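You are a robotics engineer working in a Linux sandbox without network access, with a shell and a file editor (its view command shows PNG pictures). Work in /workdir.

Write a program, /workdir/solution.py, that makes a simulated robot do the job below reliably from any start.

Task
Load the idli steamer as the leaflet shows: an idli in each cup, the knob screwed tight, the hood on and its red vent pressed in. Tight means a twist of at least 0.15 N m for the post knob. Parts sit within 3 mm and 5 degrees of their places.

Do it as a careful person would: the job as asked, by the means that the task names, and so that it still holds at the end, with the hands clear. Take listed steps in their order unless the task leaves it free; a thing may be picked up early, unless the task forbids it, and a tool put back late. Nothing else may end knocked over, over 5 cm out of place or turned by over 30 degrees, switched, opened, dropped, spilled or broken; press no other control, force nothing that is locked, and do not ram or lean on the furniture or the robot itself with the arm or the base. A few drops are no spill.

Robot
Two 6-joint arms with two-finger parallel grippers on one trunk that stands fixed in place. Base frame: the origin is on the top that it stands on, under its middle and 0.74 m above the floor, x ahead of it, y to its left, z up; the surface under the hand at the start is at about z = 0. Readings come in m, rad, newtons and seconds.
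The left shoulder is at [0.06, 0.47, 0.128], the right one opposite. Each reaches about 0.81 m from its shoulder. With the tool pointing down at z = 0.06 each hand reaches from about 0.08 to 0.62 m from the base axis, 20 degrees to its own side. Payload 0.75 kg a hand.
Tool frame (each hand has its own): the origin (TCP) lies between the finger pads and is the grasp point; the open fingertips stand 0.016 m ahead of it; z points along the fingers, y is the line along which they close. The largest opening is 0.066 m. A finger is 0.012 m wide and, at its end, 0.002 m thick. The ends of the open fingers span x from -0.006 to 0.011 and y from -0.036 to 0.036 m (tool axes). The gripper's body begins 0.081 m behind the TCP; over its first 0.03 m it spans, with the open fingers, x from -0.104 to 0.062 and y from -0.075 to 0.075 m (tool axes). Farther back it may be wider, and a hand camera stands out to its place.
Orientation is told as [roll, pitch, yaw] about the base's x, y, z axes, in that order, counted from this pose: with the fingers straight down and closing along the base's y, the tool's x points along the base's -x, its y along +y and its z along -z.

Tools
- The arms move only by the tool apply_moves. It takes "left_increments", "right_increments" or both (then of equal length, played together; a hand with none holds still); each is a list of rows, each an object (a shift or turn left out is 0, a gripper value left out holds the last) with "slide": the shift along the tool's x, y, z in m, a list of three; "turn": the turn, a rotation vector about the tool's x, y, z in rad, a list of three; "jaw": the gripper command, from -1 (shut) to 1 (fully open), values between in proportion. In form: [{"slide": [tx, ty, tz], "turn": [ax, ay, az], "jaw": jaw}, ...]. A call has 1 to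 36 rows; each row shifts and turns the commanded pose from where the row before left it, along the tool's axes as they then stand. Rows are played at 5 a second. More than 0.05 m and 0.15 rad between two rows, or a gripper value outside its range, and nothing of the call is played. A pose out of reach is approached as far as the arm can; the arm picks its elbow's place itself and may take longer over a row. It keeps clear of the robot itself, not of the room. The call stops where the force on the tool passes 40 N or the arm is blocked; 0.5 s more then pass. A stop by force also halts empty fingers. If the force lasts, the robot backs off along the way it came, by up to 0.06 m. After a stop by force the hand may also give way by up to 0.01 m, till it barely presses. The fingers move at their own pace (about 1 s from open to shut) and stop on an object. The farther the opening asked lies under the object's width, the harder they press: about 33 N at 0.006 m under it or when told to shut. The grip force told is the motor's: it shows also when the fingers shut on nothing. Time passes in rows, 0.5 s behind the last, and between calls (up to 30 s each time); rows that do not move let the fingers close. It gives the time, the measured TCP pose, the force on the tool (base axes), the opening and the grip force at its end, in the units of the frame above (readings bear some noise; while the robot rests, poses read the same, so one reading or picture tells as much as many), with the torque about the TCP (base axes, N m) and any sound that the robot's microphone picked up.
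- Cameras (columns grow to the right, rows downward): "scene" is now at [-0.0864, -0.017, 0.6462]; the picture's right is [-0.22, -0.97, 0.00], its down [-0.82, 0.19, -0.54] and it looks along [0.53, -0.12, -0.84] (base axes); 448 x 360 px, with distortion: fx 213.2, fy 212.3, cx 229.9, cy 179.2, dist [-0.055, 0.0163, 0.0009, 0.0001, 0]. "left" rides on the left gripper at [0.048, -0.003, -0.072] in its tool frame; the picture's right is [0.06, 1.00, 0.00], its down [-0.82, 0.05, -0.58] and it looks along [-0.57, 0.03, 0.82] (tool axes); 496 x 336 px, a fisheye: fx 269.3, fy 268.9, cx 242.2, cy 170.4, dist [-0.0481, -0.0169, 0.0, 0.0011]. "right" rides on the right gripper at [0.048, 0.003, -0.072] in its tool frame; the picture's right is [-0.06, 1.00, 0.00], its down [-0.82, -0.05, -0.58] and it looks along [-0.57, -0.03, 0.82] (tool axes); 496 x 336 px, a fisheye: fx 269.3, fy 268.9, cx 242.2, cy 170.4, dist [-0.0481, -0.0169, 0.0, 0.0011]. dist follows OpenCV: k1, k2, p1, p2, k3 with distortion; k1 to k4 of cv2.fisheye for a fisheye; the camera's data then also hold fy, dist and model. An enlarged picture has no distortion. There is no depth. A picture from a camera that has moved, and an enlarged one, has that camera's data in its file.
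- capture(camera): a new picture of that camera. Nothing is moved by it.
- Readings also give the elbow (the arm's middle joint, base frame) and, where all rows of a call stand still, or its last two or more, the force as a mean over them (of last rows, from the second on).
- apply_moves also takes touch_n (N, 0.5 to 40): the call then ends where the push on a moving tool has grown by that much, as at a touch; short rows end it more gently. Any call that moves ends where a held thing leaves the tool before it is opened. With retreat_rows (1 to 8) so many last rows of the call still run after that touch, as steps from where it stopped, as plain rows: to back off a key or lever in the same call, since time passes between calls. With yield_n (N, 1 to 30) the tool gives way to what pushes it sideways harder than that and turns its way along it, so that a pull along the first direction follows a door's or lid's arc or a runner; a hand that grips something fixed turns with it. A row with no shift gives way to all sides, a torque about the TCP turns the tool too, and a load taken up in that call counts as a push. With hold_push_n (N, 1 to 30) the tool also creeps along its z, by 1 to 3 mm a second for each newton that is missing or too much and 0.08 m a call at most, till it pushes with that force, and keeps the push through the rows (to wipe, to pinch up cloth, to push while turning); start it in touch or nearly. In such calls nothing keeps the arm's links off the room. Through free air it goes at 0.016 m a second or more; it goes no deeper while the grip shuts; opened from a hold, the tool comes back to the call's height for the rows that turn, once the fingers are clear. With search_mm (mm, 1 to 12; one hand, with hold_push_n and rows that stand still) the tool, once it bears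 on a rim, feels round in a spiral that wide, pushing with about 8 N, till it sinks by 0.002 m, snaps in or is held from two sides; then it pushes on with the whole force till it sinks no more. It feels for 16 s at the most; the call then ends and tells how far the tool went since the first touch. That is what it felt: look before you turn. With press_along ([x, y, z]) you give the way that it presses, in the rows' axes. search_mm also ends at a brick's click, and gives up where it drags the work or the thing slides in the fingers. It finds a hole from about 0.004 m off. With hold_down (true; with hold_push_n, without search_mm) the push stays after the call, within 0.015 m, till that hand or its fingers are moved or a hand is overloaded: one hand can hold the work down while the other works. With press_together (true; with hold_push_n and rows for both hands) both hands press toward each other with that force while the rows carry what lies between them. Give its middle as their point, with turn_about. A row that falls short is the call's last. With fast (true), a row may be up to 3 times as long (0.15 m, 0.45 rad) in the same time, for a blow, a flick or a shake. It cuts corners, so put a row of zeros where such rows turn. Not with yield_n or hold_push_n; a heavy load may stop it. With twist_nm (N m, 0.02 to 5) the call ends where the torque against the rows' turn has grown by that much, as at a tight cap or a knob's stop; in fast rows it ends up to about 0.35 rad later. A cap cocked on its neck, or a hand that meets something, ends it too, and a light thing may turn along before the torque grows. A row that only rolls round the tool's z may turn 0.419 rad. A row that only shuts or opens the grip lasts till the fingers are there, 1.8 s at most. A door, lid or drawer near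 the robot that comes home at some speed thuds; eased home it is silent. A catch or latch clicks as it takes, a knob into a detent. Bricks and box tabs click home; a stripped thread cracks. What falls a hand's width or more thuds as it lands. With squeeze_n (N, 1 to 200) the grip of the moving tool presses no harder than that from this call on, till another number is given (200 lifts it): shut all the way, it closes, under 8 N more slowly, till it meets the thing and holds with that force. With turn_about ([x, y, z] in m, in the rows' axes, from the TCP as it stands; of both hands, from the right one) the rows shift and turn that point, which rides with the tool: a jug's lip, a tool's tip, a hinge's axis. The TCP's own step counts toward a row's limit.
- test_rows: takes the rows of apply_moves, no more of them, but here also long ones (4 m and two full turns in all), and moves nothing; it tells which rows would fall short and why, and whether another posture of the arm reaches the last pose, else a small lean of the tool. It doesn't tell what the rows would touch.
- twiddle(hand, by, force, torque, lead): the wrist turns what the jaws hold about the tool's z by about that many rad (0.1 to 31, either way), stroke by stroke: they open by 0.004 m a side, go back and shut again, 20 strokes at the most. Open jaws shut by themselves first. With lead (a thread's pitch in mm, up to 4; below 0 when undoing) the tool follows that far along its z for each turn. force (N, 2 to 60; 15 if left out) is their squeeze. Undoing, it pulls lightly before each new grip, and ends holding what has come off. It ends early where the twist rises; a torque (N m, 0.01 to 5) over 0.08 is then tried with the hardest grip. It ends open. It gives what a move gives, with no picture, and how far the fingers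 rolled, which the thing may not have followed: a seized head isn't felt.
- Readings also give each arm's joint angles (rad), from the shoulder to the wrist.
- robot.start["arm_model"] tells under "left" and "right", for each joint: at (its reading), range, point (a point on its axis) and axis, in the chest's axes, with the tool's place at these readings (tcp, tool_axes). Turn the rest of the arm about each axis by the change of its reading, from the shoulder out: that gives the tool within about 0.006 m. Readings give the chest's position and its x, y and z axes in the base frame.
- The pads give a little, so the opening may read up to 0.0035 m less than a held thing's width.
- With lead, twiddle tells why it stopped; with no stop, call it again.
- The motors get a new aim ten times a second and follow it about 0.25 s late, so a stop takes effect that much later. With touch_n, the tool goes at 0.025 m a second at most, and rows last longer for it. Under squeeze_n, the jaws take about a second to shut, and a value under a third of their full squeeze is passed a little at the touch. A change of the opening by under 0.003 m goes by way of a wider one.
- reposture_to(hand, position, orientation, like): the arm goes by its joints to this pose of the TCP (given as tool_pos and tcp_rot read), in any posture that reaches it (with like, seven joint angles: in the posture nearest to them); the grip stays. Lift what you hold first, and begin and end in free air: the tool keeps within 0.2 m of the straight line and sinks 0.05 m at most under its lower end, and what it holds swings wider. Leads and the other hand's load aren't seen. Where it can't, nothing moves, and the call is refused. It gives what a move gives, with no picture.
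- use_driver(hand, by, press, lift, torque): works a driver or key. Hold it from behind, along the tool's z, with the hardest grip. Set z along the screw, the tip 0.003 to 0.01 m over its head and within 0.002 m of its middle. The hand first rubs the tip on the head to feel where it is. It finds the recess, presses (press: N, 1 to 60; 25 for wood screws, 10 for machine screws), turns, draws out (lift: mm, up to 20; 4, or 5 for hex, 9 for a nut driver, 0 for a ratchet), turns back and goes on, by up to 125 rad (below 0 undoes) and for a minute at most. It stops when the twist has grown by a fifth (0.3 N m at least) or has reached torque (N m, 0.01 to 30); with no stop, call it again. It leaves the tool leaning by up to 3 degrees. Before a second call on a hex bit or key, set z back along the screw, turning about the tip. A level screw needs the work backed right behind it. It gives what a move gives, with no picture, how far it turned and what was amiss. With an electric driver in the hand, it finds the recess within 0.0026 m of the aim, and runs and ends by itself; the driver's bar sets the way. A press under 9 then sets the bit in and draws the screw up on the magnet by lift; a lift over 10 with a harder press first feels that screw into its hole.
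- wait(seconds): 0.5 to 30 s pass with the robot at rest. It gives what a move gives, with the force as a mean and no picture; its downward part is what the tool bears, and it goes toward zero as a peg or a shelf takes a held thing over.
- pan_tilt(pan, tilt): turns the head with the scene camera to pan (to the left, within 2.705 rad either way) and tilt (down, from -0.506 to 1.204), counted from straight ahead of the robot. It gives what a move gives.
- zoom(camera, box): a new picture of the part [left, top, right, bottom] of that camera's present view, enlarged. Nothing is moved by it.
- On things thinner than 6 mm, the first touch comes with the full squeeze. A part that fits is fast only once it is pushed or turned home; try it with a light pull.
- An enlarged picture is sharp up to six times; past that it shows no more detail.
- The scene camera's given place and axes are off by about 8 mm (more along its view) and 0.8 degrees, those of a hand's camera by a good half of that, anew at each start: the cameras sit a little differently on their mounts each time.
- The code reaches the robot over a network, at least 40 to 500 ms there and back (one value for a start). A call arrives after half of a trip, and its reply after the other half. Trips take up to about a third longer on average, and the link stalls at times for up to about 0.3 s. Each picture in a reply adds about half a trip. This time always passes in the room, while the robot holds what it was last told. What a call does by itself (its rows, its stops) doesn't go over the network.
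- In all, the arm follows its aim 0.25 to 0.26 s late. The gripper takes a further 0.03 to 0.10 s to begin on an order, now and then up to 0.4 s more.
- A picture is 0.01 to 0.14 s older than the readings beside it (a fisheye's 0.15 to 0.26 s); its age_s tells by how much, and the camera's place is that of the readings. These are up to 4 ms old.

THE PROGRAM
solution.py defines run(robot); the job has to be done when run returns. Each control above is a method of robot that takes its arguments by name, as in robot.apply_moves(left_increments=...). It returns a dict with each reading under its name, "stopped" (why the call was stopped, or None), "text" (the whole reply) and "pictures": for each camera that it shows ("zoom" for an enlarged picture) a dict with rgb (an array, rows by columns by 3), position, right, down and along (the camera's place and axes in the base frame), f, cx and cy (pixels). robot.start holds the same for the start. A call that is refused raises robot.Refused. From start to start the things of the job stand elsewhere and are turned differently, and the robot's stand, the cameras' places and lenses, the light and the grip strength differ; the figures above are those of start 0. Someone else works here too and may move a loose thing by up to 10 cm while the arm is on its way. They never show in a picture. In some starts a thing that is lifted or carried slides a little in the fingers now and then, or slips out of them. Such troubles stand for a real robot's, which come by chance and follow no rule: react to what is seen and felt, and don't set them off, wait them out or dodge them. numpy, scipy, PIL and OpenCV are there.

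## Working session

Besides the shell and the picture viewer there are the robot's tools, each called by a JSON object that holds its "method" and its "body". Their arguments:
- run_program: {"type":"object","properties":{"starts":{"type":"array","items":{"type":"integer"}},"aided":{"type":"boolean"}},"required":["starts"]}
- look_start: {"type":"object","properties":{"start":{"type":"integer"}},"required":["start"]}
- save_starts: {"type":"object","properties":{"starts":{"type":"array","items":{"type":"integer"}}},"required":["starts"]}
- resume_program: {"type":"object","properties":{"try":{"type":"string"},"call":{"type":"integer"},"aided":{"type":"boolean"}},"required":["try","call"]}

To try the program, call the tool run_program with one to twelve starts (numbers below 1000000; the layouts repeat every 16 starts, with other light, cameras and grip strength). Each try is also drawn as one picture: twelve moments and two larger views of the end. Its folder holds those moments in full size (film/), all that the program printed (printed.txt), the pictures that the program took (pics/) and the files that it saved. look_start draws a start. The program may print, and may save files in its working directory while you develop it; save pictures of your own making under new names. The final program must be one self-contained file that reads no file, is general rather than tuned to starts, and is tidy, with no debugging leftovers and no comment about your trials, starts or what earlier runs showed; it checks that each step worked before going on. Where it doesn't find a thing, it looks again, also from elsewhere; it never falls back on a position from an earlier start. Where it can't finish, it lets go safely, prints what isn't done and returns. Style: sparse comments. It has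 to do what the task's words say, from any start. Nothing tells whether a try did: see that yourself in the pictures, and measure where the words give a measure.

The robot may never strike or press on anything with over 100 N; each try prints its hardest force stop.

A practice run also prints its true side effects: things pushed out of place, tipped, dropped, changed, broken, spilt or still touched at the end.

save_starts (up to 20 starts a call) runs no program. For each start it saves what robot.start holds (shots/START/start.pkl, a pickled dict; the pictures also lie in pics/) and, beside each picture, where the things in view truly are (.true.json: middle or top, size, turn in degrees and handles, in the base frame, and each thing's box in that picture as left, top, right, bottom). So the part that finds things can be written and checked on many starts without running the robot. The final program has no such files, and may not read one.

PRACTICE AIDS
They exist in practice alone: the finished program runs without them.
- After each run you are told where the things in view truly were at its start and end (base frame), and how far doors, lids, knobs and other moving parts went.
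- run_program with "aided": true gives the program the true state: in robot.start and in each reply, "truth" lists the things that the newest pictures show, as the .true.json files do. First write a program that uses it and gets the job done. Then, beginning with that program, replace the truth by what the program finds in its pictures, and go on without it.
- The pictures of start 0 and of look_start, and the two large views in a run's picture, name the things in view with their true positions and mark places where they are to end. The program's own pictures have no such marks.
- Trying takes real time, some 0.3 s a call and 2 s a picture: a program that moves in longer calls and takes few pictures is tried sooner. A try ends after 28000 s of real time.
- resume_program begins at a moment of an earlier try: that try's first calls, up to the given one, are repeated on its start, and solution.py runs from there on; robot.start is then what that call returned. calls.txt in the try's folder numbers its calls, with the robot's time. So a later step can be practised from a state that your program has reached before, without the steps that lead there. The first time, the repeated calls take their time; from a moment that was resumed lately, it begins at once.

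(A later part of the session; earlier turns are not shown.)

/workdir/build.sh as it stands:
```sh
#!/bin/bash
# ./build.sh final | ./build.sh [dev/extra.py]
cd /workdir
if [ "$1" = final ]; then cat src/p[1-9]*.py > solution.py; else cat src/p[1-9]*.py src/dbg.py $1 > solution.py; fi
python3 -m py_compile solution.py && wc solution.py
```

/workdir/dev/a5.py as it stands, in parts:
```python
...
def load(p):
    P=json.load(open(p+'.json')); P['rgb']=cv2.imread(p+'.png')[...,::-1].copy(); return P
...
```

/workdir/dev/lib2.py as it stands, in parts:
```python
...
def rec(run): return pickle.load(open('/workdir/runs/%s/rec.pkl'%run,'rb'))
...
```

```bash
cd /workdir && cat src/dbg.py | head -140; for r in 037_start222 038_start223 039_start227; do echo == $r; cut -c1-170 runs/$r/dbg.txt | head -40; done
```

```text
# ==== dev instrumentation (not in the final file)
import time, traceback, functools, os
LOG=open('dbg.txt','w'); ST=dict(t=0,depth=0,n=0,truth=[],job=None,t0=time.time())
np.set_printoptions(linewidth=220,suppress=True,precision=1)
def log(*a): print('%6.1f'%ST['t'],' '*ST['depth'],*a,file=LOG,flush=True)
def show(cam,fits=(),g=.75):
    im=(255*(np.clip(cam.rgb[...,::-1],0,255)/255.)**g).astype(np.uint8)
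    for f in fits:
        for c,X,n,goal,w,rim in f.marks:
            if c is not cam: continue
            uv=cam.project(put(f.T,X))
            for u,r,k in zip(uv,((uv-goal)*n).sum(1),w):
                cv2.circle(im,tuple(int(x) for x in u*8),9,(255,0,255) if k==0 else (255,255,0) if abs(r)<1.5 else (0,0,255),-1,cv2.LINE_AA,3)
    return im
import pickle
REC=dict(calls=[],fits=[],truth=[])
_read=Arm.read
def read(self,reply):
    _read(self,reply)
    if hasattr(self,'command'): REC['calls'].append(dict(call=ST.get('call'),t=ST['t'],side=self.side,q=self.q.copy(),command=self.command.copy(),bias=self.bias.copy(),F=reply[self.side+'_ft_force'],M=reply[self.side+'_moment'],width=self.width,load=self.load and self.load.kind.name,who=[f.name for f in traceback.extract_stack() if f.name!='g'][-7:-1]))
Arm.read=read
_picture=Arm.picture
def picture(self,points=None):
    cam=_picture(self,points); cam.meta=dict(call=ST.get('call'),last=ST.get('last'),side=self.side,tool=self.tool(),width=self.width,pose=cam.pose); return cam
Arm.picture=picture
_fit=Fit.__init__
def fit_init(self,cams,shape,T,*a,**k):
    _fit(self,cams,shape,T,*a,**k)
    import sys
    who=sys._getframe(1).f_code.co_name
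    fr=sys._getframe(1)
    while who in ('<listcomp>','<genexpr>','best_of','fitted','lying'): fr=fr.f_back; who=fr.f_code.co_name
    if who in ('toppled','detect','study','find_post','find_fingers') or ST.get('quiet'): return
    ST['n']+=1; name='f%03d_%s'%(ST['n'],who.strip('<>'))
    os.makedirs('fits',exist_ok=True); cv2.imwrite('fits/%s.jpg'%name,show(cams[0],[self]))
    d=gap(inv(T)@self.T)
    REC['fits'].append(dict(name=name,meta=getattr(cams[0],'meta',None),kind=([x.name for x in (DISH,MOULD,CAKE,KNOB,VENT,HOOD) if x.shape is shape]+['post'])[0],guess=T,T=self.T,share=self.share))
    log(name,shape.colour,'share %.2f/%.2f n %d'%(self.share,self.strength,self.count),'at',self.T[:3,3]*1000,'moved',(self.T-T)[:3,3]*1000,'lean %.1f turned %.1f'%(np.degrees(lean(self.T)),np.degrees(d[5])))
Fit.__init__=fit_init
def name_of(a):
    return a.kind.name+str((a.place*1000).round()) if isinstance(a,Thing) else a.side if isinstance(a,Arm) else str((a[:3,3]*1000).round(1)) if getattr(a,'shape',0)==(4,4) else ''
def traced(cls,name,after=None):
    f=getattr(cls,name)
    @functools.wraps(f)
    def g(self,*a,**k):
        if after is None: log('>',name,*[name_of(x) for x in a])
        ST['depth']+=1
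        try: r=f(self,*a,**k)
        except Trouble as e:
            if not getattr(e,'seen',0): log('!! TROUBLE',e); e.seen=1
            raise
        finally: ST['depth']-=1
        if after: log(name,after(self,r,*a,**k))
        return r
    setattr(cls,name,g)
def force(arm): return 'F %s w %.1f'%(np.array(arm.reply[arm.side+'_ft_force']),arm.width*1000)
def off(arm,T): return 'off %s %s'%((arm.tool()@arm.grip-T)[:3,3]*1000,np.degrees(gap(arm.tool()@arm.grip@inv(T))[3:]))
def pose(T): return 'at %s yaw %.0f tilt %.0f'%(T[:3,3]*1000,np.degrees(np.arctan2(-T[0,1],T[1,1])),np.degrees(np.arctan2(-T[2,0],-T[2,2])))
for n in [n for c in (Job,Hands) for n in vars(c) if n in 'stack_mould fill_cup check_tier set_knob screw_knob put_hood press_vent recover take relay set_down inspect thread put_aside push search_mould stand_up draw_steamer'.split()]+['calibrate','survey']: traced(Job,n)
traced(Job,'aim',lambda s,r,arm,T,*a,**k: off(arm,T)+' '+force(arm))
traced(Job,'lower',lambda s,r,arm,T,*a,**k: 'to %.1f '%(T[2,3]*1000)+off(arm,T)+' '+force(arm))
traced(Job,'go',lambda s,r,arm,T,*a,**k: arm.side+' '+pose(T)+' off %s'%((arm.tool()-T)[:3,3]*1000))
traced(Job,'look_at_load',lambda s,r,arm,*a,**k: 'slid %.1f middle in tool %s rot %s '%(r*1000,put(arm.grip,arm.load.kind.middle)*1000,np.degrees(np.arctan2(arm.grip[:2,2],-arm.grip[2,2])))+force(arm))
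def tr(*names): return str([(t['centre'],t['yaw'])+((t['tilt'],) if t['tilt'] else ()) for n in names for t in ST['truth'] if t['name']==n])
def wrist(a): return 'q6 %.2f Mz %.2f '%(a.q[5],a.reply[a.side+'_moment'][2])+force(a)+' tcp %s '%(a.tool()[:3,3]*1000)+tr('steamer dish','post knob')
traced(Arm,'press',lambda s,r,*a,**k: '%s '%a+wrist(s))
traced(Arm,'roll',lambda s,r,*a,**k: wrist(s))
traced(Job,'toppled',lambda s,r,t: '%s lean %.0f az %.0f at %s '%(r,np.degrees(lean(t.T)),np.degrees(np.arctan2(t.T[1,2],t.T[0,2])),put(t.T,t.kind.middle)*1000)+(tr('post knob' if t.kind is KNOB else 'steam vent') if t.kind is not CAKE else str([(x['centre'],x['tilt']) for x in ST['truth'] if x['name']=='idli' and norm(np.array(x['centre'][:2])-t.place[:2])<.04])))
def rel():
    d=[t for t in ST['truth'] if t['name']=='steamer dish']
    return d and str([((t['yaw']-d[0]['yaw']+60)%120-60,t['tilt']) for t in sorted(ST['truth'],key=lambda t:t['centre'][2]) if t['name']=='idli mould' and t['centre'][2]>.03])
_inspect=Job.inspect
def inspect(self):
    r=_inspect(self); d=self.one(DISH)
    log('  steamer',d.place*1000,'yaw %.1f'%np.degrees(wrap(heading(d.T)-np.pi/2,THIRD)),'top askew',[round(float(np.degrees(wrap(heading(t.T)-heading(d.T),THIRD))),1) for t in self.tiers[-1:]],'true',tr('steamer dish'),rel()); return r
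Job.inspect=inspect
_detect=Job.detect
def detect(self,cam,kind,middle,half,count):
    r=_detect(self,cam,kind,middle,half,count)
    if kind is DISH or len(r)<count-1: log('  detect',kind.name,len(r),'of',count,[(f.T[:2,3]*1000,round(f.share,2)) for f in r[:1]])
    return r
Job.detect=detect
traced(Job,'tour',lambda s,r,arm,v: 'gain %s head %s'%(arm.gain*100,s.head_gain*100))
KINDS={k.name:k for k in (DISH,MOULD,CAKE,KNOB,VENT,HOOD)}
class Saver(pickle.Pickler):
    def persistent_id(s,o): return o.name if isinstance(o,Kind) else 'robot' if isinstance(o,Spy) else 'class '+o.__name__ if isinstance(o,type) and o in (Job,Arm,Thing,Cam) else None
def snapshot(job):
    n=ST.get('call',0); os.makedirs('snap',exist_ok=True); log('snapshot',n)
    Saver(open('snap/%d.pkl'%n,'wb')).dump((job,job.robot.start,ST['t']))
def restore(robot,run,call):
    class Loader(pickle.Unpickler):
        def persistent_load(s,p): return robot if p=='robot' else globals()[p[6:]] if p.startswith('class ') else KINDS[p]
    job,robot.start,ST['t']=Loader(open('/workdir/runs/%s/snap/%d.pkl'%(run,call),'rb')).load(); ST['call']=call
    for t in job.things: t.fallen=getattr(t,'fallen',False)
    job.head_gain=getattr(job,'head_gain',1); job.credit=getattr(job,'credit',.03)
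    for a in job.arms: a.gain=getattr(a,'gain',np.ones(3))
    return job
_attempt=Job.attempt
def attempt(self,action,*a):
    snapshot(self)
    def loud():
        try: action(*a)
        except Trouble: raise
        except Exception: log('!! EXC',traceback.format_exc()); raise
    loud.__name__=action.__name__
    return _attempt(self,loud)
Job.attempt=attempt
class Spy:
    def __init__(s,r): s.r=r; s.start=r.start; s.Refused=r.Refused
    def __getattr__(s,name):
        f=getattr(s.r,name)
        def g(**k):
            r=f(**k); ST['t']=r.get('time_s',ST['t'])
            if r.get('truth'): ST['truth']=r['truth']
            extra=[l for l in r['text'].split('\n') if not l.startswith(('left_','right_','time_s','chest','head pan'))] if name not in('capture','zoom','pan_tilt') else []
            extra=[l for l in extra if not l.startswith('Played')]
            ST['call']=ST.get('call',0)+1; ST['last']=name
            extra=[l for l in extra if l.strip() and not l.startswith(('stopped: no','truth')) and 'joints allow' not in l]
            if extra or r.get('stopped'): log('  ##',name,r.get('stopped'),'|'.join(extra)[:300])
            if r.get('truth'): REC['truth'].append((ST['call'],r['truth']))
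            return r
        return g
_run=run
def run(robot):
    try: DEV(Spy(robot))
    except Exception: log(traceback.format_exc()); print('EXC',traceback.format_exc()[-300:])
    try: log('TRUTH',tr('steamer dish','idli mould','idli','post knob','steamer hood','steam vent'))
    except Exception: pass
    pickle.dump(REC,open('rec.pkl','wb'))
    log('end; real %.0f s'%(time.time()-ST['t0']))
DEV=_run
== 037_start222
   0.0  CASE 035_start222 426 723.2
 722.6  snapshot 426
 722.6  > recover
 724.8   snapshot 427
 724.8   > put_aside right
 724.8    !! TROUBLE the idli is not in the fingers
 726.0   > survey
 730.3    go right at [ 300. -470.  300.] yaw -0 tilt -0 off [1.3 1.7 3.1]
 730.3      detect dish 1 of 1 [(array([ 331. , -109.1]), np.float64(0.83))]
 730.3   > search_mould
 730.3    > inspect
 737.4     go right at [ 331.1 -106.1  245.3] yaw 53 tilt -5 off [ 1.6  0.3 -5.9]
 737.4     f001_sight orange share 1.00/0.99 n 264 at [ 329.4 -108.8  104.8] moved [ 0.3 -0.  -0.1] lean 0.1 turned -0.1
 737.4     f002_sight green share 0.98/0.98 n 85 at [ 329.6 -108.2    0.3] moved [ 0.2  0.6 -0.7] lean 0.1 turned -0.0
 737.4      steamer [ 329.7 -108.2    0.3] yaw 29.7 top askew [-0.2] true [([0.326, -0.108, 0.079], -91.0)] [(0.0, 0), (1.0, 0), (1.0, 0)]
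 737.4    f003_search_mould white share 0.17/0.11 n 89 at [ 349.7 -177.9  111.2] moved [0.7 1.1 0.1] lean 0.5 turned 0.0
 737.4    f004_search_mould white share 0.47/0.32 n 86 at [399.4 -47.2 111.6] moved [-2.4  1.   0.5] lean 0.9 turned -0.0
 737.4  snapshot 437
 737.4  > stand_up idli[ 404. -226.    0.]
 741.9    go right at [ 411.5 -220.1   74.5] yaw 35 tilt -0 off [2.9 1.2 2.4]
 741.9   toppled True lean 24 az 89 at [ 399.7 -219.5   17.9] [([0.396, -0.219, 0.016], 154)]
 741.9   > take right idli[ 400. -225.    5.]  
 747.6    go right at [ 395.9 -225.9   79.4] yaw 83 tilt 6 off [-0.7 -1.6  2.1]
 747.6    f005_sight white share 0.90/0.90 n 86 at [ 398.9 -225.7    5.9] moved [-0.8 -0.4  1.1] lean 25.4 turned -0.0
 757.7     f006_look_at_load white share 0.80/0.78 n 61 at [ 397.5 -226.6   23.4] moved [-0.1  0.3 -0.2] lean 25.6 turned 0.0
 757.7     f007_look_at_load white share 0.82/0.80 n 61 at [ 397.5 -226.6   23.4] moved [-0.1  0.3 -0.2] lean 25.6 turned 0.0
 757.7     f008_look_at_load white share 0.82/0.80 n 61 at [ 397.5 -226.6   23.3] moved [-0.4  0.   5.7] lean 25.5 turned 0.0
 757.7     f009_look_at_load white share 0.80/0.78 n 61 at [ 397.5 -226.7   23.4] moved [ 0.2  0.6 -6.1] lean 25.7 turned -0.0
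 757.7     f010_look_at_load white share 0.42/0.38 n 66 at [ 396.9 -230.4   26.6] moved [0.  2.5 3.4] lean 21.4 turned -0.0
 757.7     f011_look_at_load white share 0.61/0.43 n 66 at [ 398.4 -221.5   18.4] moved [ 0.1 -0.5 -5.5] lean 28.4 turned 0.0
 757.7     f012_look_at_load white share 0.65/0.43 n 72 at [ 398.4 -224.    12.1] moved [0.2 2.2 0.5] lean 27.4 turned 0.0
 757.7    look_at_load slid 0.4 middle in tool [-0.8  0.1 11.6] rot [-29.1  -0.3] F [ 0.1 -0.4 -3.1] w 51.5
 757.7   > set_down right [183.  74.   0.]
 764.2    go right at [182.2  67.7  54.1] yaw 82 tilt 29 off [ 0.9 -0.5  1.9]
 764.2     f013_look_at_load white share 0.55/0.52 n 62 at [184.1  73.7  31.7] moved [-0.   0.2 -0.2] lean 0.6 turned 0.0
 764.2     f014_look_at_load white share 0.53/0.51 n 62 at [184.1  73.7  31.7] moved [-0.   0.2 -0.2] lean 0.6 turned 0.0
 764.2     f015_look_at_load white share 0.53/0.51 n 62 at [184.1  73.8  31.6] moved [-0.5 -2.5  5. ] lean 0.7 turned 0.0
 764.2     f016_look_at_load white share 0.53/0.51 n 62 at [184.1  73.6  31.7] moved [ 0.4  3.  -5.4] lean 0.6 turned -0.0
 764.2     f017_look_at_load white share 0.53/0.50 n 62 at [184.1  73.6  31.7] moved [0.6 5.4 2.8] lean 0.6 turned -0.0
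 764.2     f018_look_at_load white share 0.75/0.47 n 67 at [185.1  81.5  29.1] moved [ 0.3  2.9 -5.6] lean 2.6 turned 0.0
== 038_start223
   0.0  CASE 035_start223 227 427.3
 426.5  snapshot 227
 426.5  > recover
 428.7   snapshot 228
 428.7   > put_aside right
 428.7    !! TROUBLE the idli is not in the fingers
 430.0   > survey
 434.2    go right at [ 300. -470.  300.] yaw -0 tilt -0 off [-0.9  0.2  1.1]
 434.2      detect dish 1 of 1 [(array([ 326.9, -107. ]), np.float64(0.92))]
 434.2   > search_mould
 434.2    > inspect
 442.3     go right at [ 327.4 -104.   202.6] yaw 54 tilt -5 off [ 0.9  0.1 -1.4]
 442.3     f001_sight orange share 0.88/0.88 n 257 at [ 324.7 -106.4   63.9] moved [-0.7  0.3  1.7] lean 2.6 turned 0.1
 442.3     f002_sight green share 0.86/0.86 n 172 at [ 325.7 -105.9    0.2] moved [-0.1 -0.4 -1.9] lean 0.1 turned -0.0
 442.3      steamer [ 325.7 -105.9    0.2] yaw 30.8 top askew [-0.9] true [([0.326, -0.109, 0.079], -90.0)] [(0.0, 0), (0.0, 3)]
 442.3    f003_search_mould white share 0.31/0.15 n 88 at [388.2 -36.1  69.6] moved [0.3 1.  0.5] lean 0.9 turned -0.0
 442.3    f004_search_mould white share 0.09/0.04 n 66 at [322.4 -52.7  68.8] moved [-0.4 -2.7 -0.2] lean 0.3 turned 0.0
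 442.3  snapshot 238
 442.3  > stand_up idli[ 383. -216.    0.]
 446.8    go right at [ 389.9 -210.5   74.5] yaw 38 tilt -0 off [ 1.7 -0.4  1.7]
 446.8   toppled True lean 21 az 96 at [ 377.1 -215.1   18.2] [([0.376, -0.218, 0.016], 156)]
 446.8   > take right idli[ 378. -220.    5.]  
 452.3    go right at [ 368.1 -223.8   79. ] yaw 79 tilt 10 off [-0.6 -0.7 -0.1]
 452.3    f005_sight white share 0.86/0.86 n 87 at [ 377.  -220.5    6.5] moved [-0.7 -0.2  1.5] lean 23.5 turned 0.0
 461.5     f006_look_at_load white share 0.79/0.78 n 62 at [ 375.8 -220.7   26.6] moved [-0.3 -0.3 -0.3] lean 23.9 turned -0.0
 461.5     f007_look_at_load white share 0.79/0.78 n 62 at [ 375.8 -220.6   26.5] moved [-0.3 -0.3 -0.4] lean 23.8 turned -0.0
 461.5     f008_look_at_load white share 0.79/0.78 n 62 at [ 375.9 -220.6   26.4] moved [-0.8 -0.7  5.4] lean 23.6 turned 0.0
 461.5     f009_look_at_load white share 0.79/0.78 n 62 at [ 375.8 -220.8   26.7] moved [ 0.3  0.1 -6.1] lean 24.1 turned -0.0
 461.5     f010_look_at_load white share 0.49/0.41 n 70 at [ 374.9 -224.1   29.3] moved [0.  2.1 3.1] lean 19.6 turned -0.0
 461.5     f011_look_at_load white share 0.66/0.48 n 64 at [ 376.8 -216.5   22.8] moved [-0.5 -2.  -4.8] lean 26.8 turned 0.0
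 461.5     f012_look_at_load white share 0.51/0.32 n 80 at [ 377.7 -218.4   12.4] moved [ 0.6  0.9 -2.6] lean 24.3 turned -0.0
 461.5    look_at_load slid 0.6 middle in tool [ 0.9  0.2 11.3] rot [-29.7   0.1] F [-0.1  0.9 -4.2] w 51.8
 461.5   > set_down right [246. 116.   0.]
 469.1    go right at [244.9 111.4  54.6] yaw 75 tilt 30 off [-0.1  0.5  2.1]
 469.1     f013_look_at_load white share 0.38/0.36 n 64 at [246.2 117.   31.8] moved [ 0.1  0.5 -0.4] lean 1.1 turned -0.0
 469.1     f014_look_at_load white share 0.49/0.45 n 63 at [247.2 120.6  30.6] moved [ 1.2  4.2 -1.6] lean 1.4 turned 0.0
 469.1     f015_look_at_load white share 0.47/0.42 n 66 at [247.7 123.3  29.5] moved [0.9 4.  2.5] lean 1.6 turned 0.0
 469.1     f016_look_at_load white share 0.37/0.36 n 65 at [245.8 115.5  32.2] moved [ 0.5  2.  -5.1] lean 2.0 turned -0.0
 469.1     f017_look_at_load white share 0.38/0.36 n 64 at [245.8 115.7  32.1] moved [1.1 4.3 3. ] lean 2.0 turned -0.0
 469.1     f018_look_at_load white share 0.53/0.43 n 68 at [248.1 124.7  29.1] moved [ 0.7  3.2 -6. ] lean 2.9 turned 0.0
== 039_start227
   0.0  CASE 035_start227 253 413.5
 413.3  snapshot 253
 413.3  > recover
 414.6   snapshot 254
 414.6   > put_aside right
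 414.6    !! TROUBLE the idli is not in the fingers
 415.6   > survey
 419.5    go right at [ 300. -470.  300.] yaw -0 tilt -0 off [-2.8 -1.6 -1.3]
 419.5      detect dish 1 of 1 [(array([ 346.7, -116.4]), np.float64(0.87))]
 419.5   > search_mould
 419.5    > inspect
 425.7     go right at [ 345.5 -113.4  202.6] yaw 51 tilt -5 off [ 0.9  0.6 -0.1]
 425.7     f001_sight orange share 0.97/0.96 n 256 at [ 343.3 -115.9   62.9] moved [-0.1  0.1  0.7] lean 0.1 turned -0.5
 425.7     f002_sight green share 0.85/0.85 n 180 at [ 344.6 -115.5    0.1] moved [ 1.3  0.4 -1. ] lean 0.1 turned -0.0
 425.7      steamer [ 344.5 -115.6    0.1] yaw 29.4 top askew [0.0] true [([0.346, -0.119, 0.079], -91.0)] [(5.0, 0), (0.0, 0)]
 425.7    f003_search_mould white share 0.17/0.15 n 75 at [ 409.1 -136.2   68.5] moved [ 0.6 -0.2 -0.4] lean 1.5 turned -0.0
 425.7    f004_search_mould white share 0.18/0.08 n 87 at [411.  -50.1  68.7] moved [-0.8 -1.  -0.2] lean 1.8 turned -0.0
 425.7  snapshot 264
 425.7  > stand_up idli[ 391. -256.    0.]
 429.4    go right at [ 399.2 -251.1   74.5] yaw 33 tilt -0 off [-0.5  0.8  0.2]
 429.4   toppled False lean 0 az 0 at [ 391.4 -256.1   14.3] []
 432.5  go right at [ 397.6 -252.1  179.3] yaw 33 tilt -10 off [ 0.5  0.1 -0.7]
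 432.5    detect idli 2 of 5 [(array([ 451.9, -134.5]), np.float64(0.88))]
 432.5  > stand_up idli[ 452. -135.    0.]
 435.4    go right at [ 459.  -128.4   74.5] yaw 41 tilt -0 off [-0.4 -1.8 -0.6]
 435.4   toppled True lean 23 az -21 at [ 456.  -138.1   18.1] [([0.457, -0.14, 0.015], 23)]
 435.4   > take right idli[ 451. -136.    5.]  
 440.0    go right at [ 447.3 -142.3   79.3] yaw -9 tilt 7 off [ 1.  -1.5 -5.7]
 440.0    f005_sight white share 0.95/0.95 n 75 at [ 451.3 -136.3    6.2] moved [ 0.5 -0.2  1.3] lean 23.2 turned -0.0
 450.9    !! TROUBLE the idli is not in the fingers
 450.9  snapshot 278
 450.9  > recover
 454.0   > survey
 458.6    go right at [ 300. -470.  300.] yaw -0 tilt -0 off [-2.6 -2.2 -3.7]
 458.6      detect dish 1 of 1 [(array([ 345.9, -116.2]), np.float64(0.87))]
 458.6      detect idli 5 of 7 [(array([  -9.3, -315.5]), np.float64(1.0))]
 458.6   > search_mould
 458.6    > inspect
 464.8     go right at [ 346.6 -113.   202.3] yaw 51 tilt -5 off [-2.3  2.6  0.5]
 464.8     f006_sight orange share 0.98/0.97 n 255 at [ 343.  -116.1   61.9] moved [-1.5 -0.6  0. ] lean 0.1 turned -0.0
```

```bash
cd /workdir && cp -r src tmp/src_v9 && ./build.sh
```

```text
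  2044  13096 106996 solution.py
```

{"method": "run_program", "body": {"starts": [232,233,234,235,236,237,238,239]}}

```text
start 232: the program ran to its end; ended at 1063 s after 563 calls; force stops 0; side effects: none; picture: runs/040_start232/film.png
truly, at the start (base frame, m): steamer dish middle [0.375, -0.16, 0.079], turned -90.0 degrees; idli mould middle [0.279, 0.01, 0.021], turned -90.0 degrees; idli middle [0.262, -0.337, 0.015], turned -90.0 degrees; idli middle [0.24, -0.471, 0.015], turned -99.0 degrees; idli middle [0.516, -0.367, 0.011], turned 180.0 degrees; idli mould middle [0.232, 0.167, 0.021], turned -35.0 degrees; idli middle [0.336, -0.511, 0.015], turned 167.0 degrees; idli middle [0.51, -0.514, 0.011], turned 81.0 degrees; idli middle [0.421, -0.338, 0.015], turned -178.0 degrees; idli mould middle [0.465, 0.223, 0.021], turned -91.0 degrees; idli middle [0.514, -0.171, 0.011], turned -82.0 degrees; idli middle [0.155, -0.238, 0.011], turned 98.0 degrees; idli middle [0.516, -0.267, 0.011], turned 28.0 degrees; steamer hood middle [0.51, 0.0, 0.088], turned -90.0 degrees; post knob middle [0.225, -0.126, 0.011], turned 1.0 degrees; steam vent middle [0.158, -0.378, 0.012], turned -115.0 degrees
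truly, at the end (base frame, m): steamer dish middle [0.366, -0.168, 0.079], turned -91.0 degrees; idli mould middle [0.36, -0.168, 0.041], turned -91.0 degrees; idli middle [0.386, -0.206, 0.034], turned -135.0 degrees; idli middle [0.389, -0.13, 0.118], turned 156.0 degrees; idli middle [0.387, -0.206, 0.076], turned -115.0 degrees; idli mould middle [0.361, -0.168, 0.083], turned -91.0 degrees; idli middle [0.323, -0.166, 0.118], turned -149.0 degrees; idli middle [0.324, -0.166, 0.034], turned 129.0 degrees; idli middle [0.387, -0.205, 0.118], turned -123.0 degrees; idli mould middle [0.369, -0.163, 0.125], turned 148.0 degrees; idli middle [0.324, -0.166, 0.076], turned -86.0 degrees; steamer hood middle [0.366, -0.168, 0.11], turned -88.0 degrees; post knob middle [0.366, -0.168, 0.157], turned -5.0 degrees; steam vent middle [0.366, -0.168, 0.2], turned 36.0 degrees; steel platter middle [0.34, -0.415, 0.006], turned -90.0 degrees; filter lid middle [0.305, 0.345, 0.014], turned -90.0 degrees

start 233: the program ran to its end; ended at 1088 s after 631 calls; force stops 0; side effects: none; picture: runs/040_start233/film.png
truly, at the start (base frame, m): steamer dish middle [0.325, -0.11, 0.079], turned -90.0 degrees; idli mould middle [0.229, 0.06, 0.021], turned -90.0 degrees; idli middle [0.393, -0.265, 0.016], turned -46.0 degrees; idli middle [0.29, -0.25, 0.015], turned -24.0 degrees; idli middle [0.199, -0.436, 0.015], turned 62.0 degrees; idli mould middle [0.25, 0.217, 0.021], turned -55.0 degrees; idli middle [0.092, -0.306, 0.011], turned 13.0 degrees; idli middle [0.289, -0.348, 0.015], turned -91.0 degrees; idli middle [0.107, -0.152, 0.011], turned 106.0 degrees; idli mould middle [0.415, 0.227, 0.021], turned -110.0 degrees; idli middle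 [0.317, -0.417, 0.015], turned -85.0 degrees; idli middle [0.367, -0.349, 0.015], turned -91.0 degrees; idli middle [0.472, -0.43, 0.011], turned 48.0 degrees; steamer hood middle [0.46, 0.05, 0.088], turned -90.0 degrees; post knob middle [0.076, 0.025, 0.011], turned -163.0 degrees; steam vent middle [0.465, -0.225, 0.012], turned -29.0 degrees
truly, at the end (base frame, m): steamer dish middle [0.318, -0.116, 0.079], turned -90.0 degrees; idli mould middle [0.313, -0.115, 0.041], turned -90.0 degrees; idli middle [0.34, -0.153, 0.118], turned 23.0 degrees; idli middle [0.34, -0.153, 0.034], turned -76.0 degrees; idli middle [0.276, -0.115, 0.034], turned 174.0 degrees; idli mould middle [0.321, -0.12, 0.083], turned 30.0 degrees; idli middle [0.341, -0.077, 0.118], turned -171.0 degrees; idli middle [0.34, -0.077, 0.076], turned -31.0 degrees; idli middle [0.275, -0.113, 0.076], turned 79.0 degrees; idli mould middle [0.321, -0.11, 0.125], turned 150.0 degrees; idli middle [0.276, -0.115, 0.118], turned -69.0 degrees; idli middle [0.34, -0.152, 0.076], turned -32.0 degrees; idli middle [0.34, -0.077, 0.034], turned -128.0 degrees; steamer hood middle [0.318, -0.116, 0.11], turned -78.0 degrees; post knob middle [0.318, -0.116, 0.157], turned -119.0 degrees; steam vent middle [0.318, -0.116, 0.2], turned -15.0 degrees
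fill cup: the idli is not where it was
fill cup: the right arm was stopped: stopped in row 8 (right hand): the held thing left the tool; the commanded pose is now the measured one
put aside: the idli is not in the fingers

start 234: the program ran to its end; ended at 992 s after 628 calls; force stops 0; side effects: none; picture: runs/040_start234/film.png
truly, at the start (base frame, m): steamer dish middle [0.375, -0.16, 0.079], turned -90.0 degrees; idli mould middle [0.193, -0.029, 0.021], turned -85.0 degrees; idli middle [0.246, -0.363, 0.015], turned -89.0 degrees; idli middle [0.248, -0.441, 0.015], turned -89.0 degrees; idli middle [0.24, -0.529, 0.015], turned -4.0 degrees; idli mould middle [0.254, 0.178, 0.021], turned -78.0 degrees; idli middle [0.515, -0.293, 0.011], turned -67.0 degrees; idli middle [0.326, -0.44, 0.015], turned -89.0 degrees; idli middle [0.508, -0.389, 0.011], turned 111.0 degrees; idli mould middle [0.439, 0.167, 0.021], turned -95.0 degrees; idli middle [0.155, -0.18, 0.011], turned -164.0 degrees; idli middle [0.335, -0.523, 0.015], turned -148.0 degrees; idli middle [0.511, -0.514, 0.011], turned -47.0 degrees; steamer hood middle [0.51, 0.0, 0.088], turned -90.0 degrees; post knob middle [0.52, -0.157, 0.011], turned -175.0 degrees; steam vent middle [0.019, -0.296, 0.012], turned 154.0 degrees
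truly, at the end (base frame, m): steamer dish middle [0.371, -0.161, 0.079], turned -94.0 degrees; idli mould middle [0.365, -0.161, 0.041], turned -95.0 degrees; idli middle [0.389, -0.199, 0.118], turned -144.0 degrees; idli middle [0.327, -0.157, 0.118], turned -118.0 degrees; idli middle [0.395, -0.125, 0.118], turned -108.0 degrees; idli mould middle [0.365, -0.161, 0.083], turned -95.0 degrees; idli middle [0.327, -0.158, 0.034], turned -36.0 degrees; idli middle [0.328, -0.157, 0.076], turned -71.0 degrees; idli mould middle [0.374, -0.156, 0.125], turned 145.0 degrees; idli middle [0.389, -0.2, 0.076], turned 109.0 degrees; idli middle [0.39, -0.2, 0.034], turned 15.0 degrees; steamer hood middle [0.371, -0.161, 0.11], turned -93.0 degrees; post knob middle [0.371, -0.161, 0.157], turned -99.0 degrees; steam vent middle [0.371, -0.161, 0.2], turned -149.0 degrees; steel platter middle [0.326, -0.44, 0.006], turned -89.0 degrees; filter lid middle [0.305, 0.345, 0.014], turned -90.0 degrees

start 235: the program ran to its end; ended at 1014 s after 562 calls; force stops 0; side effects: none; picture: runs/040_start235/film.png
truly, at the start (base frame, m): steamer dish middle [0.325, -0.11, 0.079], turned -90.0 degrees; idli mould middle [0.229, 0.06, 0.021], turned -90.0 degrees; idli middle [0.186, -0.261, 0.016], turned 13.0 degrees; idli middle [0.084, -0.07, 0.011], turned -174.0 degrees; idli middle [0.005, -0.291, 0.011], turned -5.0 degrees; idli mould middle [0.25, 0.217, 0.021], turned -55.0 degrees; idli middle [0.456, -0.487, 0.011], turned 38.0 degrees; idli middle [0.208, -0.341, 0.015], turned 95.0 degrees; idli middle [0.1, -0.324, 0.011], turned -4.0 degrees; idli mould middle [0.423, 0.237, 0.021], turned -82.0 degrees; idli middle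 [0.286, -0.363, 0.015], turned 116.0 degrees; idli middle [0.469, -0.261, 0.011], turned -154.0 degrees; idli middle [0.271, -0.45, 0.015], turned -3.0 degrees; steamer hood middle [0.46, 0.05, 0.088], turned -90.0 degrees; post knob middle [0.164, -0.048, 0.011], turned 5.0 degrees; steam vent middle [0.093, -0.233, 0.012], turned 23.0 degrees
truly, at the end (base frame, m): steamer dish middle [0.322, -0.112, 0.079], turned -91.0 degrees; idli mould middle [0.325, -0.107, 0.041], turned 149.0 degrees; idli middle [0.344, -0.148, 0.034], turned -52.0 degrees; idli middle [0.343, -0.149, 0.076], turned 167.0 degrees; idli middle [0.28, -0.11, 0.118], turned 17.0 degrees; idli mould middle [0.317, -0.112, 0.083], turned -91.0 degrees; idli middle [0.279, -0.11, 0.034], turned 119.0 degrees; idli middle [0.344, -0.074, 0.118], turned -55.0 degrees; idli middle [0.279, -0.111, 0.076], turned 51.0 degrees; idli mould middle [0.317, -0.111, 0.125], turned -91.0 degrees; idli middle [0.346, -0.076, 0.076], turned -178.0 degrees; idli middle [0.344, -0.075, 0.034], turned 15.0 degrees; idli middle [0.342, -0.149, 0.118], turned -26.0 degrees; steamer hood middle [0.322, -0.113, 0.11], turned -89.0 degrees; post knob middle [0.322, -0.112, 0.157], turned -35.0 degrees; steam vent middle [0.322, -0.113, 0.2], turned 114.0 degrees
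stack mould: the mould is not where it was

start 236: the program ran to its end; ended at 1123 s after 593 calls; force stops 0; side effects: none; picture: runs/040_start236/film.png
truly, at the start (base frame, m): steamer dish middle [0.312, -0.123, 0.079], turned -90.0 degrees; idli mould middle [0.209, 0.056, 0.021], turned -92.0 degrees; idli middle [0.033, -0.13, 0.011], turned -167.0 degrees; idli middle [0.206, -0.379, 0.015], turned -92.0 degrees; idli middle [0.244, -0.458, 0.015], turned -92.0 degrees; idli mould middle [0.25, 0.217, 0.021], turned -55.0 degrees; idli middle [0.149, -0.078, 0.011], turned 120.0 degrees; idli middle [0.216, -0.282, 0.015], turned 107.0 degrees; idli middle [0.437, -0.449, 0.013], turned 128.0 degrees; idli mould middle [0.415, 0.227, 0.021], turned -110.0 degrees; idli middle [0.305, -0.278, 0.016], turned -75.0 degrees; idli middle [0.454, -0.2, 0.011], turned 153.0 degrees; idli middle [0.333, -0.455, 0.015], turned -55.0 degrees; steamer hood middle [0.46, 0.05, 0.088], turned -90.0 degrees; post knob middle [0.084, -0.23, 0.011], turned 159.0 degrees; steam vent middle [0.083, -0.314, 0.012], turned 2.0 degrees
truly, at the end (base frame, m): steamer dish middle [0.309, -0.125, 0.079], turned -90.0 degrees; idli mould middle [0.303, -0.125, 0.041], turned -90.0 degrees; idli middle [0.33, -0.162, 0.118], turned 129.0 degrees; idli middle [0.266, -0.123, 0.118], turned -136.0 degrees; idli middle [0.332, -0.087, 0.118], turned 158.0 degrees; idli mould middle [0.303, -0.125, 0.083], turned -90.0 degrees; idli middle [0.33, -0.163, 0.034], turned 104.0 degrees; idli middle [0.33, -0.088, 0.076], turned 78.0 degrees; idli middle [0.265, -0.125, 0.034], turned -165.0 degrees; idli mould middle [0.312, -0.119, 0.125],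 turned 149.0 degrees; idli middle [0.329, -0.164, 0.076], turned -128.0 degrees; idli middle [0.266, -0.124, 0.076], turned -33.0 degrees; steamer hood middle [0.309, -0.126, 0.11], turned -87.0 degrees; post knob middle [0.309, -0.125, 0.157], turned 118.0 degrees; steam vent middle [0.309, -0.126, 0.2], turned 102.0 degrees; filter lid middle [0.255, 0.395, 0.014], turned -90.0 degrees
fill cup: the idli is not where it was
fill cup: the right arm was stopped: stopped in row 18 (right hand): the held thing left the tool; the commanded pose is now the measured one
put aside: the idli is not in the fingers

start 237: the program ran to its end; ended at 1013 s after 618 calls; force stops 0; side effects: none; picture: runs/040_start237/film.png
truly, at the start (base frame, m): steamer dish middle [0.375, -0.16, 0.079], turned -90.0 degrees; idli mould middle [0.279, 0.01, 0.021], turned -90.0 degrees; idli middle [0.176, -0.308, 0.013], turned -175.0 degrees; idli middle [0.308, -0.326, 0.016], turned 54.0 degrees; idli middle [0.512, -0.536, 0.011], turned -76.0 degrees; idli mould middle [0.3, 0.167, 0.021], turned -55.0 degrees; idli middle [0.515, -0.338, 0.011], turned 50.0 degrees; idli middle [0.266, -0.445, 0.015], turned -8.0 degrees; idli middle [0.338, -0.508, 0.015], turned -88.0 degrees; idli mould middle [0.469, 0.195, 0.021], turned -101.0 degrees; idli middle [0.508, -0.188, 0.011], turned 85.0 degrees; idli middle [0.504, -0.429, 0.011], turned 133.0 degrees; idli middle [0.39, -0.431, 0.015], turned -17.0 degrees; steamer hood middle [0.51, 0.0, 0.088], turned -90.0 degrees; post knob middle [0.149, -0.137, 0.011], turned 160.0 degrees; steam vent middle [0.16, 0.051, 0.012], turned -144.0 degrees
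truly, at the end (base frame, m): steamer dish middle [0.371, -0.168, 0.079], turned -90.0 degrees; idli mould middle [0.365, -0.168, 0.041], turned -91.0 degrees; idli middle [0.327, -0.164, 0.118], turned -123.0 degrees; idli middle [0.394, -0.132, 0.076], turned 106.0 degrees; idli middle [0.392, -0.204, 0.076], turned 53.0 degrees; idli mould middle [0.365, -0.167, 0.083], turned -91.0 degrees; idli middle [0.392, -0.206, 0.034], turned 90.0 degrees; idli middle [0.394, -0.13, 0.118], turned -123.0 degrees; idli middle [0.391, -0.205, 0.118], turned 1.0 degrees; idli mould middle [0.374, -0.163, 0.125], turned 148.0 degrees; idli middle [0.392, -0.131, 0.034], turned -117.0 degrees; idli middle [0.328, -0.167, 0.034], turned 168.0 degrees; idli middle [0.328, -0.166, 0.076], turned 10.0 degrees; steamer hood middle [0.37, -0.168, 0.11], turned -94.0 degrees; post knob middle [0.371, -0.168, 0.157], turned 107.0 degrees; steam vent middle [0.37, -0.168, 0.2], turned 175.0 degrees
fill cup: the right arm was stopped: stopped in row 5 (right hand): the held thing left the tool; the commanded pose is now the measured one
put aside: the idli is not in the fingers

start 238: the program ran to its end; ended at 1018 s after 646 calls; force stops 0; side effects: none; picture: runs/040_start238/film.png
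truly, at the start (base frame, m): steamer dish middle [0.325, -0.11, 0.079], turned -90.0 degrees; idli mould middle [0.229, 0.06, 0.021], turned -90.0 degrees; idli middle [0.202, -0.468, 0.015], turned -6.0 degrees; idli middle [0.121, -0.354, 0.011], turned 63.0 degrees; idli middle [0.088, -0.194, 0.011], turned -157.0 degrees; idli mould middle [0.25, 0.217, 0.021], turned -55.0 degrees; idli middle [0.226, -0.262, 0.015], turned 121.0 degrees; idli middle [0.452, -0.478, 0.011], turned -170.0 degrees; idli middle [0.464, -0.158, 0.011], turned 87.0 degrees; idli mould middle [0.427, 0.228, 0.021], turned -97.0 degrees; idli middle [0.342, -0.348, 0.015], turned -27.0 degrees; idli middle [0.31, -0.466, 0.015], turned 85.0 degrees; idli middle [0.47, -0.3, 0.011], turned 73.0 degrees; steamer hood middle [0.46, 0.05, 0.088], turned -90.0 degrees; post knob middle [0.086, -0.078, 0.011], turned 77.0 degrees; steam vent middle [0.191, -0.078, 0.012], turned -13.0 degrees
truly, at the end (base frame, m): steamer dish middle [0.318, -0.119, 0.079], turned -88.0 degrees; idli mould middle [0.312, -0.119, 0.041], turned -89.0 degrees; idli middle [0.277, -0.119, 0.118], turned 126.0 degrees; idli middle [0.34, -0.081, 0.118], turned -99.0 degrees; idli middle [0.276, -0.118, 0.076], turned 152.0 degrees; idli mould middle [0.313, -0.118, 0.083], turned -89.0 degrees; idli middle [0.275, -0.12, 0.034], turned -123.0 degrees; idli middle [0.338, -0.08, 0.034], turned -116.0 degrees; idli mould middle [0.321, -0.113, 0.125], turned 151.0 degrees; idli middle [0.341, -0.154, 0.076], turned 40.0 degrees; idli middle [0.341, -0.155, 0.118], turned 174.0 degrees; idli middle [0.341, -0.155, 0.034], turned 109.0 degrees; steamer hood middle [0.317, -0.119, 0.11], turned -92.0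 degrees; post knob middle [0.318, -0.119, 0.157], turned 27.0 degrees; steam vent middle [0.317, -0.119, 0.2], turned -3.0 degrees; filter lid middle [0.255, 0.395, 0.014], turned -90.0 degrees
stack mould: the mould is not in the fingers
fill cup: the right arm was stopped: stopped in row 5 (right hand): the held thing left the tool; the commanded pose is now the measured one
put aside: the idli is not in the fingers

start 239: the program ran to its end; ended at 1035 s after 618 calls; force stops 0; side effects: none; picture: runs/040_start239/film.png
truly, at the start (base frame, m): steamer dish middle [0.325, -0.11, 0.079], turned -90.0 degrees; idli mould middle [0.229, 0.06, 0.021], turned -90.0 degrees; idli middle [0.271, -0.271, 0.015], turned -88.0 degrees; idli middle [0.225, -0.395, 0.015], turned -3.0 degrees; idli middle [0.319, -0.37, 0.015], turned 165.0 degrees; idli mould middle [0.25, 0.217, 0.021], turned -55.0 degrees; idli middle [0.07, -0.177, 0.011], turned 87.0 degrees; idli middle [0.463, -0.253, 0.011], turned -135.0 degrees; idli middle [0.454, -0.356, 0.011], turned 129.0 degrees; idli mould middle [0.415, 0.227, 0.021], turned -110.0 degrees; idli middle [0.287, -0.469, 0.016], turned 10.0 degrees; idli middle [0.083, -0.3, 0.011], turned -136.0 degrees; idli middle [0.368, -0.443, 0.015], turned -90.0 degrees; steamer hood middle [0.46, 0.05, 0.088], turned -90.0 degrees; post knob middle [0.122, -0.014, 0.011], turned -124.0 degrees; steam vent middle [0.141, -0.11, 0.012], turned -149.0 degrees
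truly, at the end (base frame, m): steamer dish middle [0.321, -0.114, 0.079], turned -94.0 degrees; idli mould middle [0.314, -0.114, 0.041], turned -95.0 degrees; idli middle [0.276, -0.111, 0.034], turned -11.0 degrees; idli middle [0.347, -0.078, 0.118], turned -104.0 degrees; idli middle [0.277, -0.111, 0.076], turned 165.0 degrees; idli mould middle [0.314, -0.114, 0.083], turned -95.0 degrees; idli middle [0.346, -0.08, 0.076], turned 80.0 degrees; idli middle [0.344, -0.079, 0.034], turned -32.0 degrees; idli middle [0.338, -0.153, 0.034], turned 163.0 degrees; idli mould middle [0.324, -0.109, 0.125], turned 146.0 degrees; idli middle [0.341, -0.153, 0.118], turned 111.0 degrees; idli middle [0.277, -0.112, 0.118], turned -99.0 degrees; idli middle [0.338, -0.154, 0.076], turned -22.0 degrees; steamer hood middle [0.321, -0.114, 0.11], turned -90.0 degrees; post knob middle [0.321, -0.114, 0.157], turned 156.0 degrees; steam vent middle [0.321, -0.114, 0.2], turned -174.0 degrees
fill cup: the idli is not in the fingers
fill cup: the right arm was stopped: stopped in row 5 (right hand): the held thing left the tool; the commanded pose is now the measured one
put aside: the idli is not in the fingers
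```

```bash
cd /workdir && for s in 233 236 237 238 239; do echo "== $s"; grep -n -B7 -A1 -E "TROUBLE (the right arm was stopped|the mould is not in|the idli is not in)" runs/040_start$s/dbg.txt | grep -v -E "f[0-9]+_look_at_load|snapshot|recover|put_aside|survey" | cut -c1-190 | head -24; done
```

```text
== 233
280- 393.5   > draw_steamer
281- 393.5   > take right idli[ 104. -151.    0.]  
282- 398.1    go right at [ 102.4 -161.7   75.4] yaw 83 tilt 10 off [ 4.1 -2.1 -3. ]
283- 398.1    f140_sight white share 0.97/0.97 n 88 at [ 102.9 -150.3    1. ] moved [ 0.5 -1.2  1. ] lean 0.4 turned 0.0
285- 407.9    look_at_load slid 0.9 middle in tool [-0.6  0.2 10.9] rot [-10.7   0.1] F [ 0.4  0.9 -2.8] w 51.9
286- 410.5      ## apply_moves stopped in row 8 (right hand): the held thing left the tool; the commanded pose is now the measured one stopped in row 8 (right hand): the held thing left the 
287: 410.5    !! TROUBLE the right arm was stopped: stopped in row 8 (right hand): the held thing left the tool; the commanded pose is now the measured one
292: 411.5    !! TROUBLE the idli is not in the fingers
== 236
287- 395.2    toppled False lean 2 az -49 at [ -58.8 -142.8   15.3] []
288- 395.2   > take right idli[ 316. -280.    0.]  
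289- 401.6    go right at [ 311.3 -283.4   76.1] yaw 37 tilt 5 off [2.4 3.9 4.9]
290- 401.6    f156_sight white share 0.99/0.98 n 87 at [ 312.6 -277.4    5.8] moved [-2.4 -1.5  5.8] lean 0.9 turned -0.0
292- 412.2    look_at_load slid 2.0 middle in tool [0.2 0.1 9.8] rot [-5.1 -0.2] F [ 0.9  0.4 -3.4] w 51.9
293- 417.1      ## apply_moves stopped in row 18 (right hand): the held thing left the tool; the commanded pose is now the measured one stopped in row 18 (right hand): the held thing left th
294: 417.1    !! TROUBLE the right arm was stopped: stopped in row 18 (right hand): the held thing left the tool; the commanded pose is now the measured one
299: 418.2    !! TROUBLE the idli is not in the fingers
== 237
150- 211.3  > fill_cup
151- 211.3   > draw_steamer
152- 211.3   > take right idli[ 503. -542.    0.]  
153- 216.8    go right at [ 481.8 -543.4   72.6] yaw 3 tilt 20 off [1.  0.9 3.5]
154- 216.8    f081_sight white share 1.00/1.00 n 87 at [ 500.1 -539.8    2.6] moved [-2.3 -0.3  2.6] lean 0.2 turned -0.0
155- 227.7      ## apply_moves stopped in row 5 (right hand): the held thing left the tool; the commanded pose is now the measured one stopped in row 5 (right hand): the held thing left the 
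156: 227.7    !! TROUBLE the right arm was stopped: stopped in row 5 (right hand): the held thing left the tool; the commanded pose is now the measured one
161: 228.9    !! TROUBLE the idli is not in the fingers
== 238
258- 385.7    go right at [ 300. -470.  300.] yaw -0 tilt -0 off [-0.1  4.4  3.2]
259- 385.7      detect dish 1 of 1 [(array([ 332.9, -108.5]), np.float64(0.87))]
260- 385.7   > relay mould[437. 227.   0.] 
261- 385.7    > take left mould[437. 227.   0.]  
262- 391.1     go left at [436.6 227.4 122. ] yaw -37 tilt -0 off [ 0.1  2.3 -0.1]
263- 391.1     f119_sight orange share 0.98/0.98 n 248 at [439.3 225.9   1.1] moved [-0.9 -0.   1.1] lean 0.4 turned -0.1
264: 401.8     !! TROUBLE the mould is not in the fingers
--
357- 537.4  > fill_cup
358- 537.4   > draw_steamer
359- 537.4   > take right idli[ 126. -354.    0.]  
360- 542.0    go right at [ 138.3 -330.7   70.5] yaw 63 tilt -25 off [ 3.2  3.  -0.1]
361- 542.0    f160_sight white share 1.00/1.00 n 79 at [ 124.6 -352.8    0.7] moved [-0.4  1.2  0.7] lean 0.7 turned -0.0
362- 551.8      ## apply_moves stopped in row 5 (right hand): the held thing left the tool; the commanded pose is now the measured one stopped in row 5 (right hand): the held thing left the 
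363: 551.8    !! TROUBLE the right arm was stopped: stopped in row 5 (right hand): the held thing left the tool; the commanded pose is now the measured one
368: 553.2    !! TROUBLE the idli is not in the fingers
== 239
105- 143.9   f057_sight orange share 0.98/0.97 n 150 at [ 323.7 -106.1   21.1] moved [-0.3  1.9  0.8] lean 0.2 turned -0.5
107- 143.9  > fill_cup
108- 143.9   > draw_steamer
109- 143.9   > take right idli[ 463. -253.    0.]  
110- 149.7    go right at [ 454.  -258.5   75.4] yaw 33 tilt 10 off [-2.3 -0.3  2.7]
111- 149.7    f058_sight white share 1.00/1.00 n 84 at [ 462.9 -251.5    2. ] moved [-0.3  0.1  2. ] lean 0.7 turned -0.0
112: 159.4    !! TROUBLE the idli is not in the fingers
--
366- 560.8  > fill_cup
367- 560.8   > draw_steamer
368- 560.8   > take right idli[ 227. -398.    0.]  
369- 566.7    go right at [ 251.6 -388.5   70.5] yaw 22 tilt -25 off [-0.2  1.3  1.8]
370- 566.7    f163_sight white share 1.00/1.00 n 79 at [ 225.8 -394.     5.2] moved [ 0.1 -1.8  5.2] lean 0.7 turned 0.0
371- 576.2      ## apply_moves stopped in row 5 (right hand): the held thing left the tool; the commanded pose is now the measured one stopped in row 5 (right hand): the held thing left the 
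372: 576.2    !! TROUBLE the right arm was stopped: stopped in row 5 (right hand): the held thing left the tool; the commanded pose is now the measured one
377: 577.7    !! TROUBLE the idli is not in the fingers
```

```bash
cd /workdir && cat dev/k20.py | head -20; python3 - <<'E'
import pickle,numpy as np
np.set_printoptions(precision=1,suppress=True,linewidth=200)
for s,t0,t1 in ((238,391,402.5),(239,149,160),(237,216,228),(239,566,577)):
    R=pickle.load(open(f'runs/040_start{s}/rec.pkl','rb'))
    print('==',s)
    for c in R['calls']:
        if t0<=c['t']<=t1: print(c['call'],round(c['t'],1),c['side'],'w %.1f'%(c['width']*1000),np.array(c['F']),c['load'],c['who'][-4:])
E
```

```text
exec(open('/workdir/dev/lib2.py').read())
run,a,b=sys.argv[1],int(sys.argv[2]),int(sys.argv[3])
R=rec(run); job=restore(run,int(sys.argv[4])); arm=job.right
for c in R['calls']:
    if c['side']=='right' and a<=c['call']<=b:
        T=arm.tool(c['q']); print(c['call'],c['t'],T[:3,3]*1000,'lead',(c['command']-c['q'])*1000,'bias',c['bias']*1000,c['F'],round(c['width']*1000,1),c['who'][-4:-1])
== 238
255 391.1 left w 66.1 [-3.2  2.8 -0.3] None ['go', 'follow', 'play', 'call']
257 392.6 left w 41.9 [-3.8  2.9 -1.8] None ['take', 'grasp', 'jaws', 'call']
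258 395.1 left w 41.9 [ 0.2 -0.4  1.6] None ['slide', 'follow', 'play', 'call']
259 396.3 left w 41.9 [ 0.4 -0.7  1.3] None ['slide', 'follow', 'play', 'call']
260 397.3 left w 41.9 [-1.5  0.2  0.4] None ['grasp', 'settle', 'play', 'call']
261 398.2 left w 41.9 [ 2.2 -0.1  0.3] None ['grasp', 'settle', 'play', 'call']
262 399.2 left w 41.9 [ 0.6 -0.6 -0.2] None ['grasp', 'settle', 'play', 'call']
263 400.2 left w 41.9 [ 1.9 -0.9  0.5] None ['grasp', 'settle', 'play', 'call']
264 401.8 left w 0.0 [-0.6  0.2 -0.6] None ['take', 'grasp', 'jaws', 'call']
== 239
78 149.7 right w 36.2 [-3.2 -3.4  0. ] None ['go', 'follow', 'play', 'call']
80 151.3 right w 65.9 [-3.4 -2.2  0.2] None ['take', 'grasp', 'jaws', 'call']
81 153.3 right w 65.9 [-0.1  0.4  1.9] None ['slide', 'follow', 'play', 'call']
82 154.5 right w 65.9 [0.4 0.8 0.9] None ['slide', 'follow', 'play', 'call']
83 159.4 right w 0.0 [0.3 0.2 1.5] None ['take', 'grasp', 'jaws', 'call']
== 237
123 216.8 right w 60.5 [-3.3  0.6  0.1] None ['go', 'follow', 'play', 'call']
125 218.2 right w 65.7 [-2.8  1.5 -1.3] None ['take', 'grasp', 'jaws', 'call']
126 220.2 right w 65.7 [ 0.7 -0.1  1.7] None ['slide', 'follow', 'play', 'call']
127 221.3 right w 65.7 [-2.7  1.4  0.8] None ['slide', 'follow', 'play', 'call']
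128 222.3 right w 65.7 [ 0.8 -0.7 -0.4] None ['grasp', 'settle', 'play', 'call']
129 223.3 right w 65.7 [-0.1  0.  -0.2] None ['grasp', 'settle', 'play', 'call']
130 225.3 right w 51.5 [-1.5  0.9  1. ] None ['take', 'grasp', 'jaws', 'call']
131 227.7 right w 33.7 [-2.  -0.3 -0.4] idli ['slide', 'follow', 'play', 'call']
== 239
355 566.7 right w 60.4 [ 3.4  1.3 -1. ] None ['go', 'follow', 'play', 'call']
357 568.1 right w 65.5 [ 3.4  1.2 -1.1] None ['take', 'grasp', 'jaws', 'call']
358 569.7 right w 65.5 [0.1 0.3 0.9] None ['slide', 'follow', 'play', 'call']
359 571.0 right w 65.5 [ 1.9 -0.9  2. ] None ['slide', 'follow', 'play', 'call']
360 572.0 right w 65.5 [-1.1 -1.   2.2] None ['grasp', 'settle', 'play', 'call']
361 574.0 right w 51.6 [-1.5  0.   4.9] None ['take', 'grasp', 'jaws', 'call']
362 576.2 right w 34.1 [-0.5  0.3  1.3] idli ['slide', 'follow', 'play', 'call']
```

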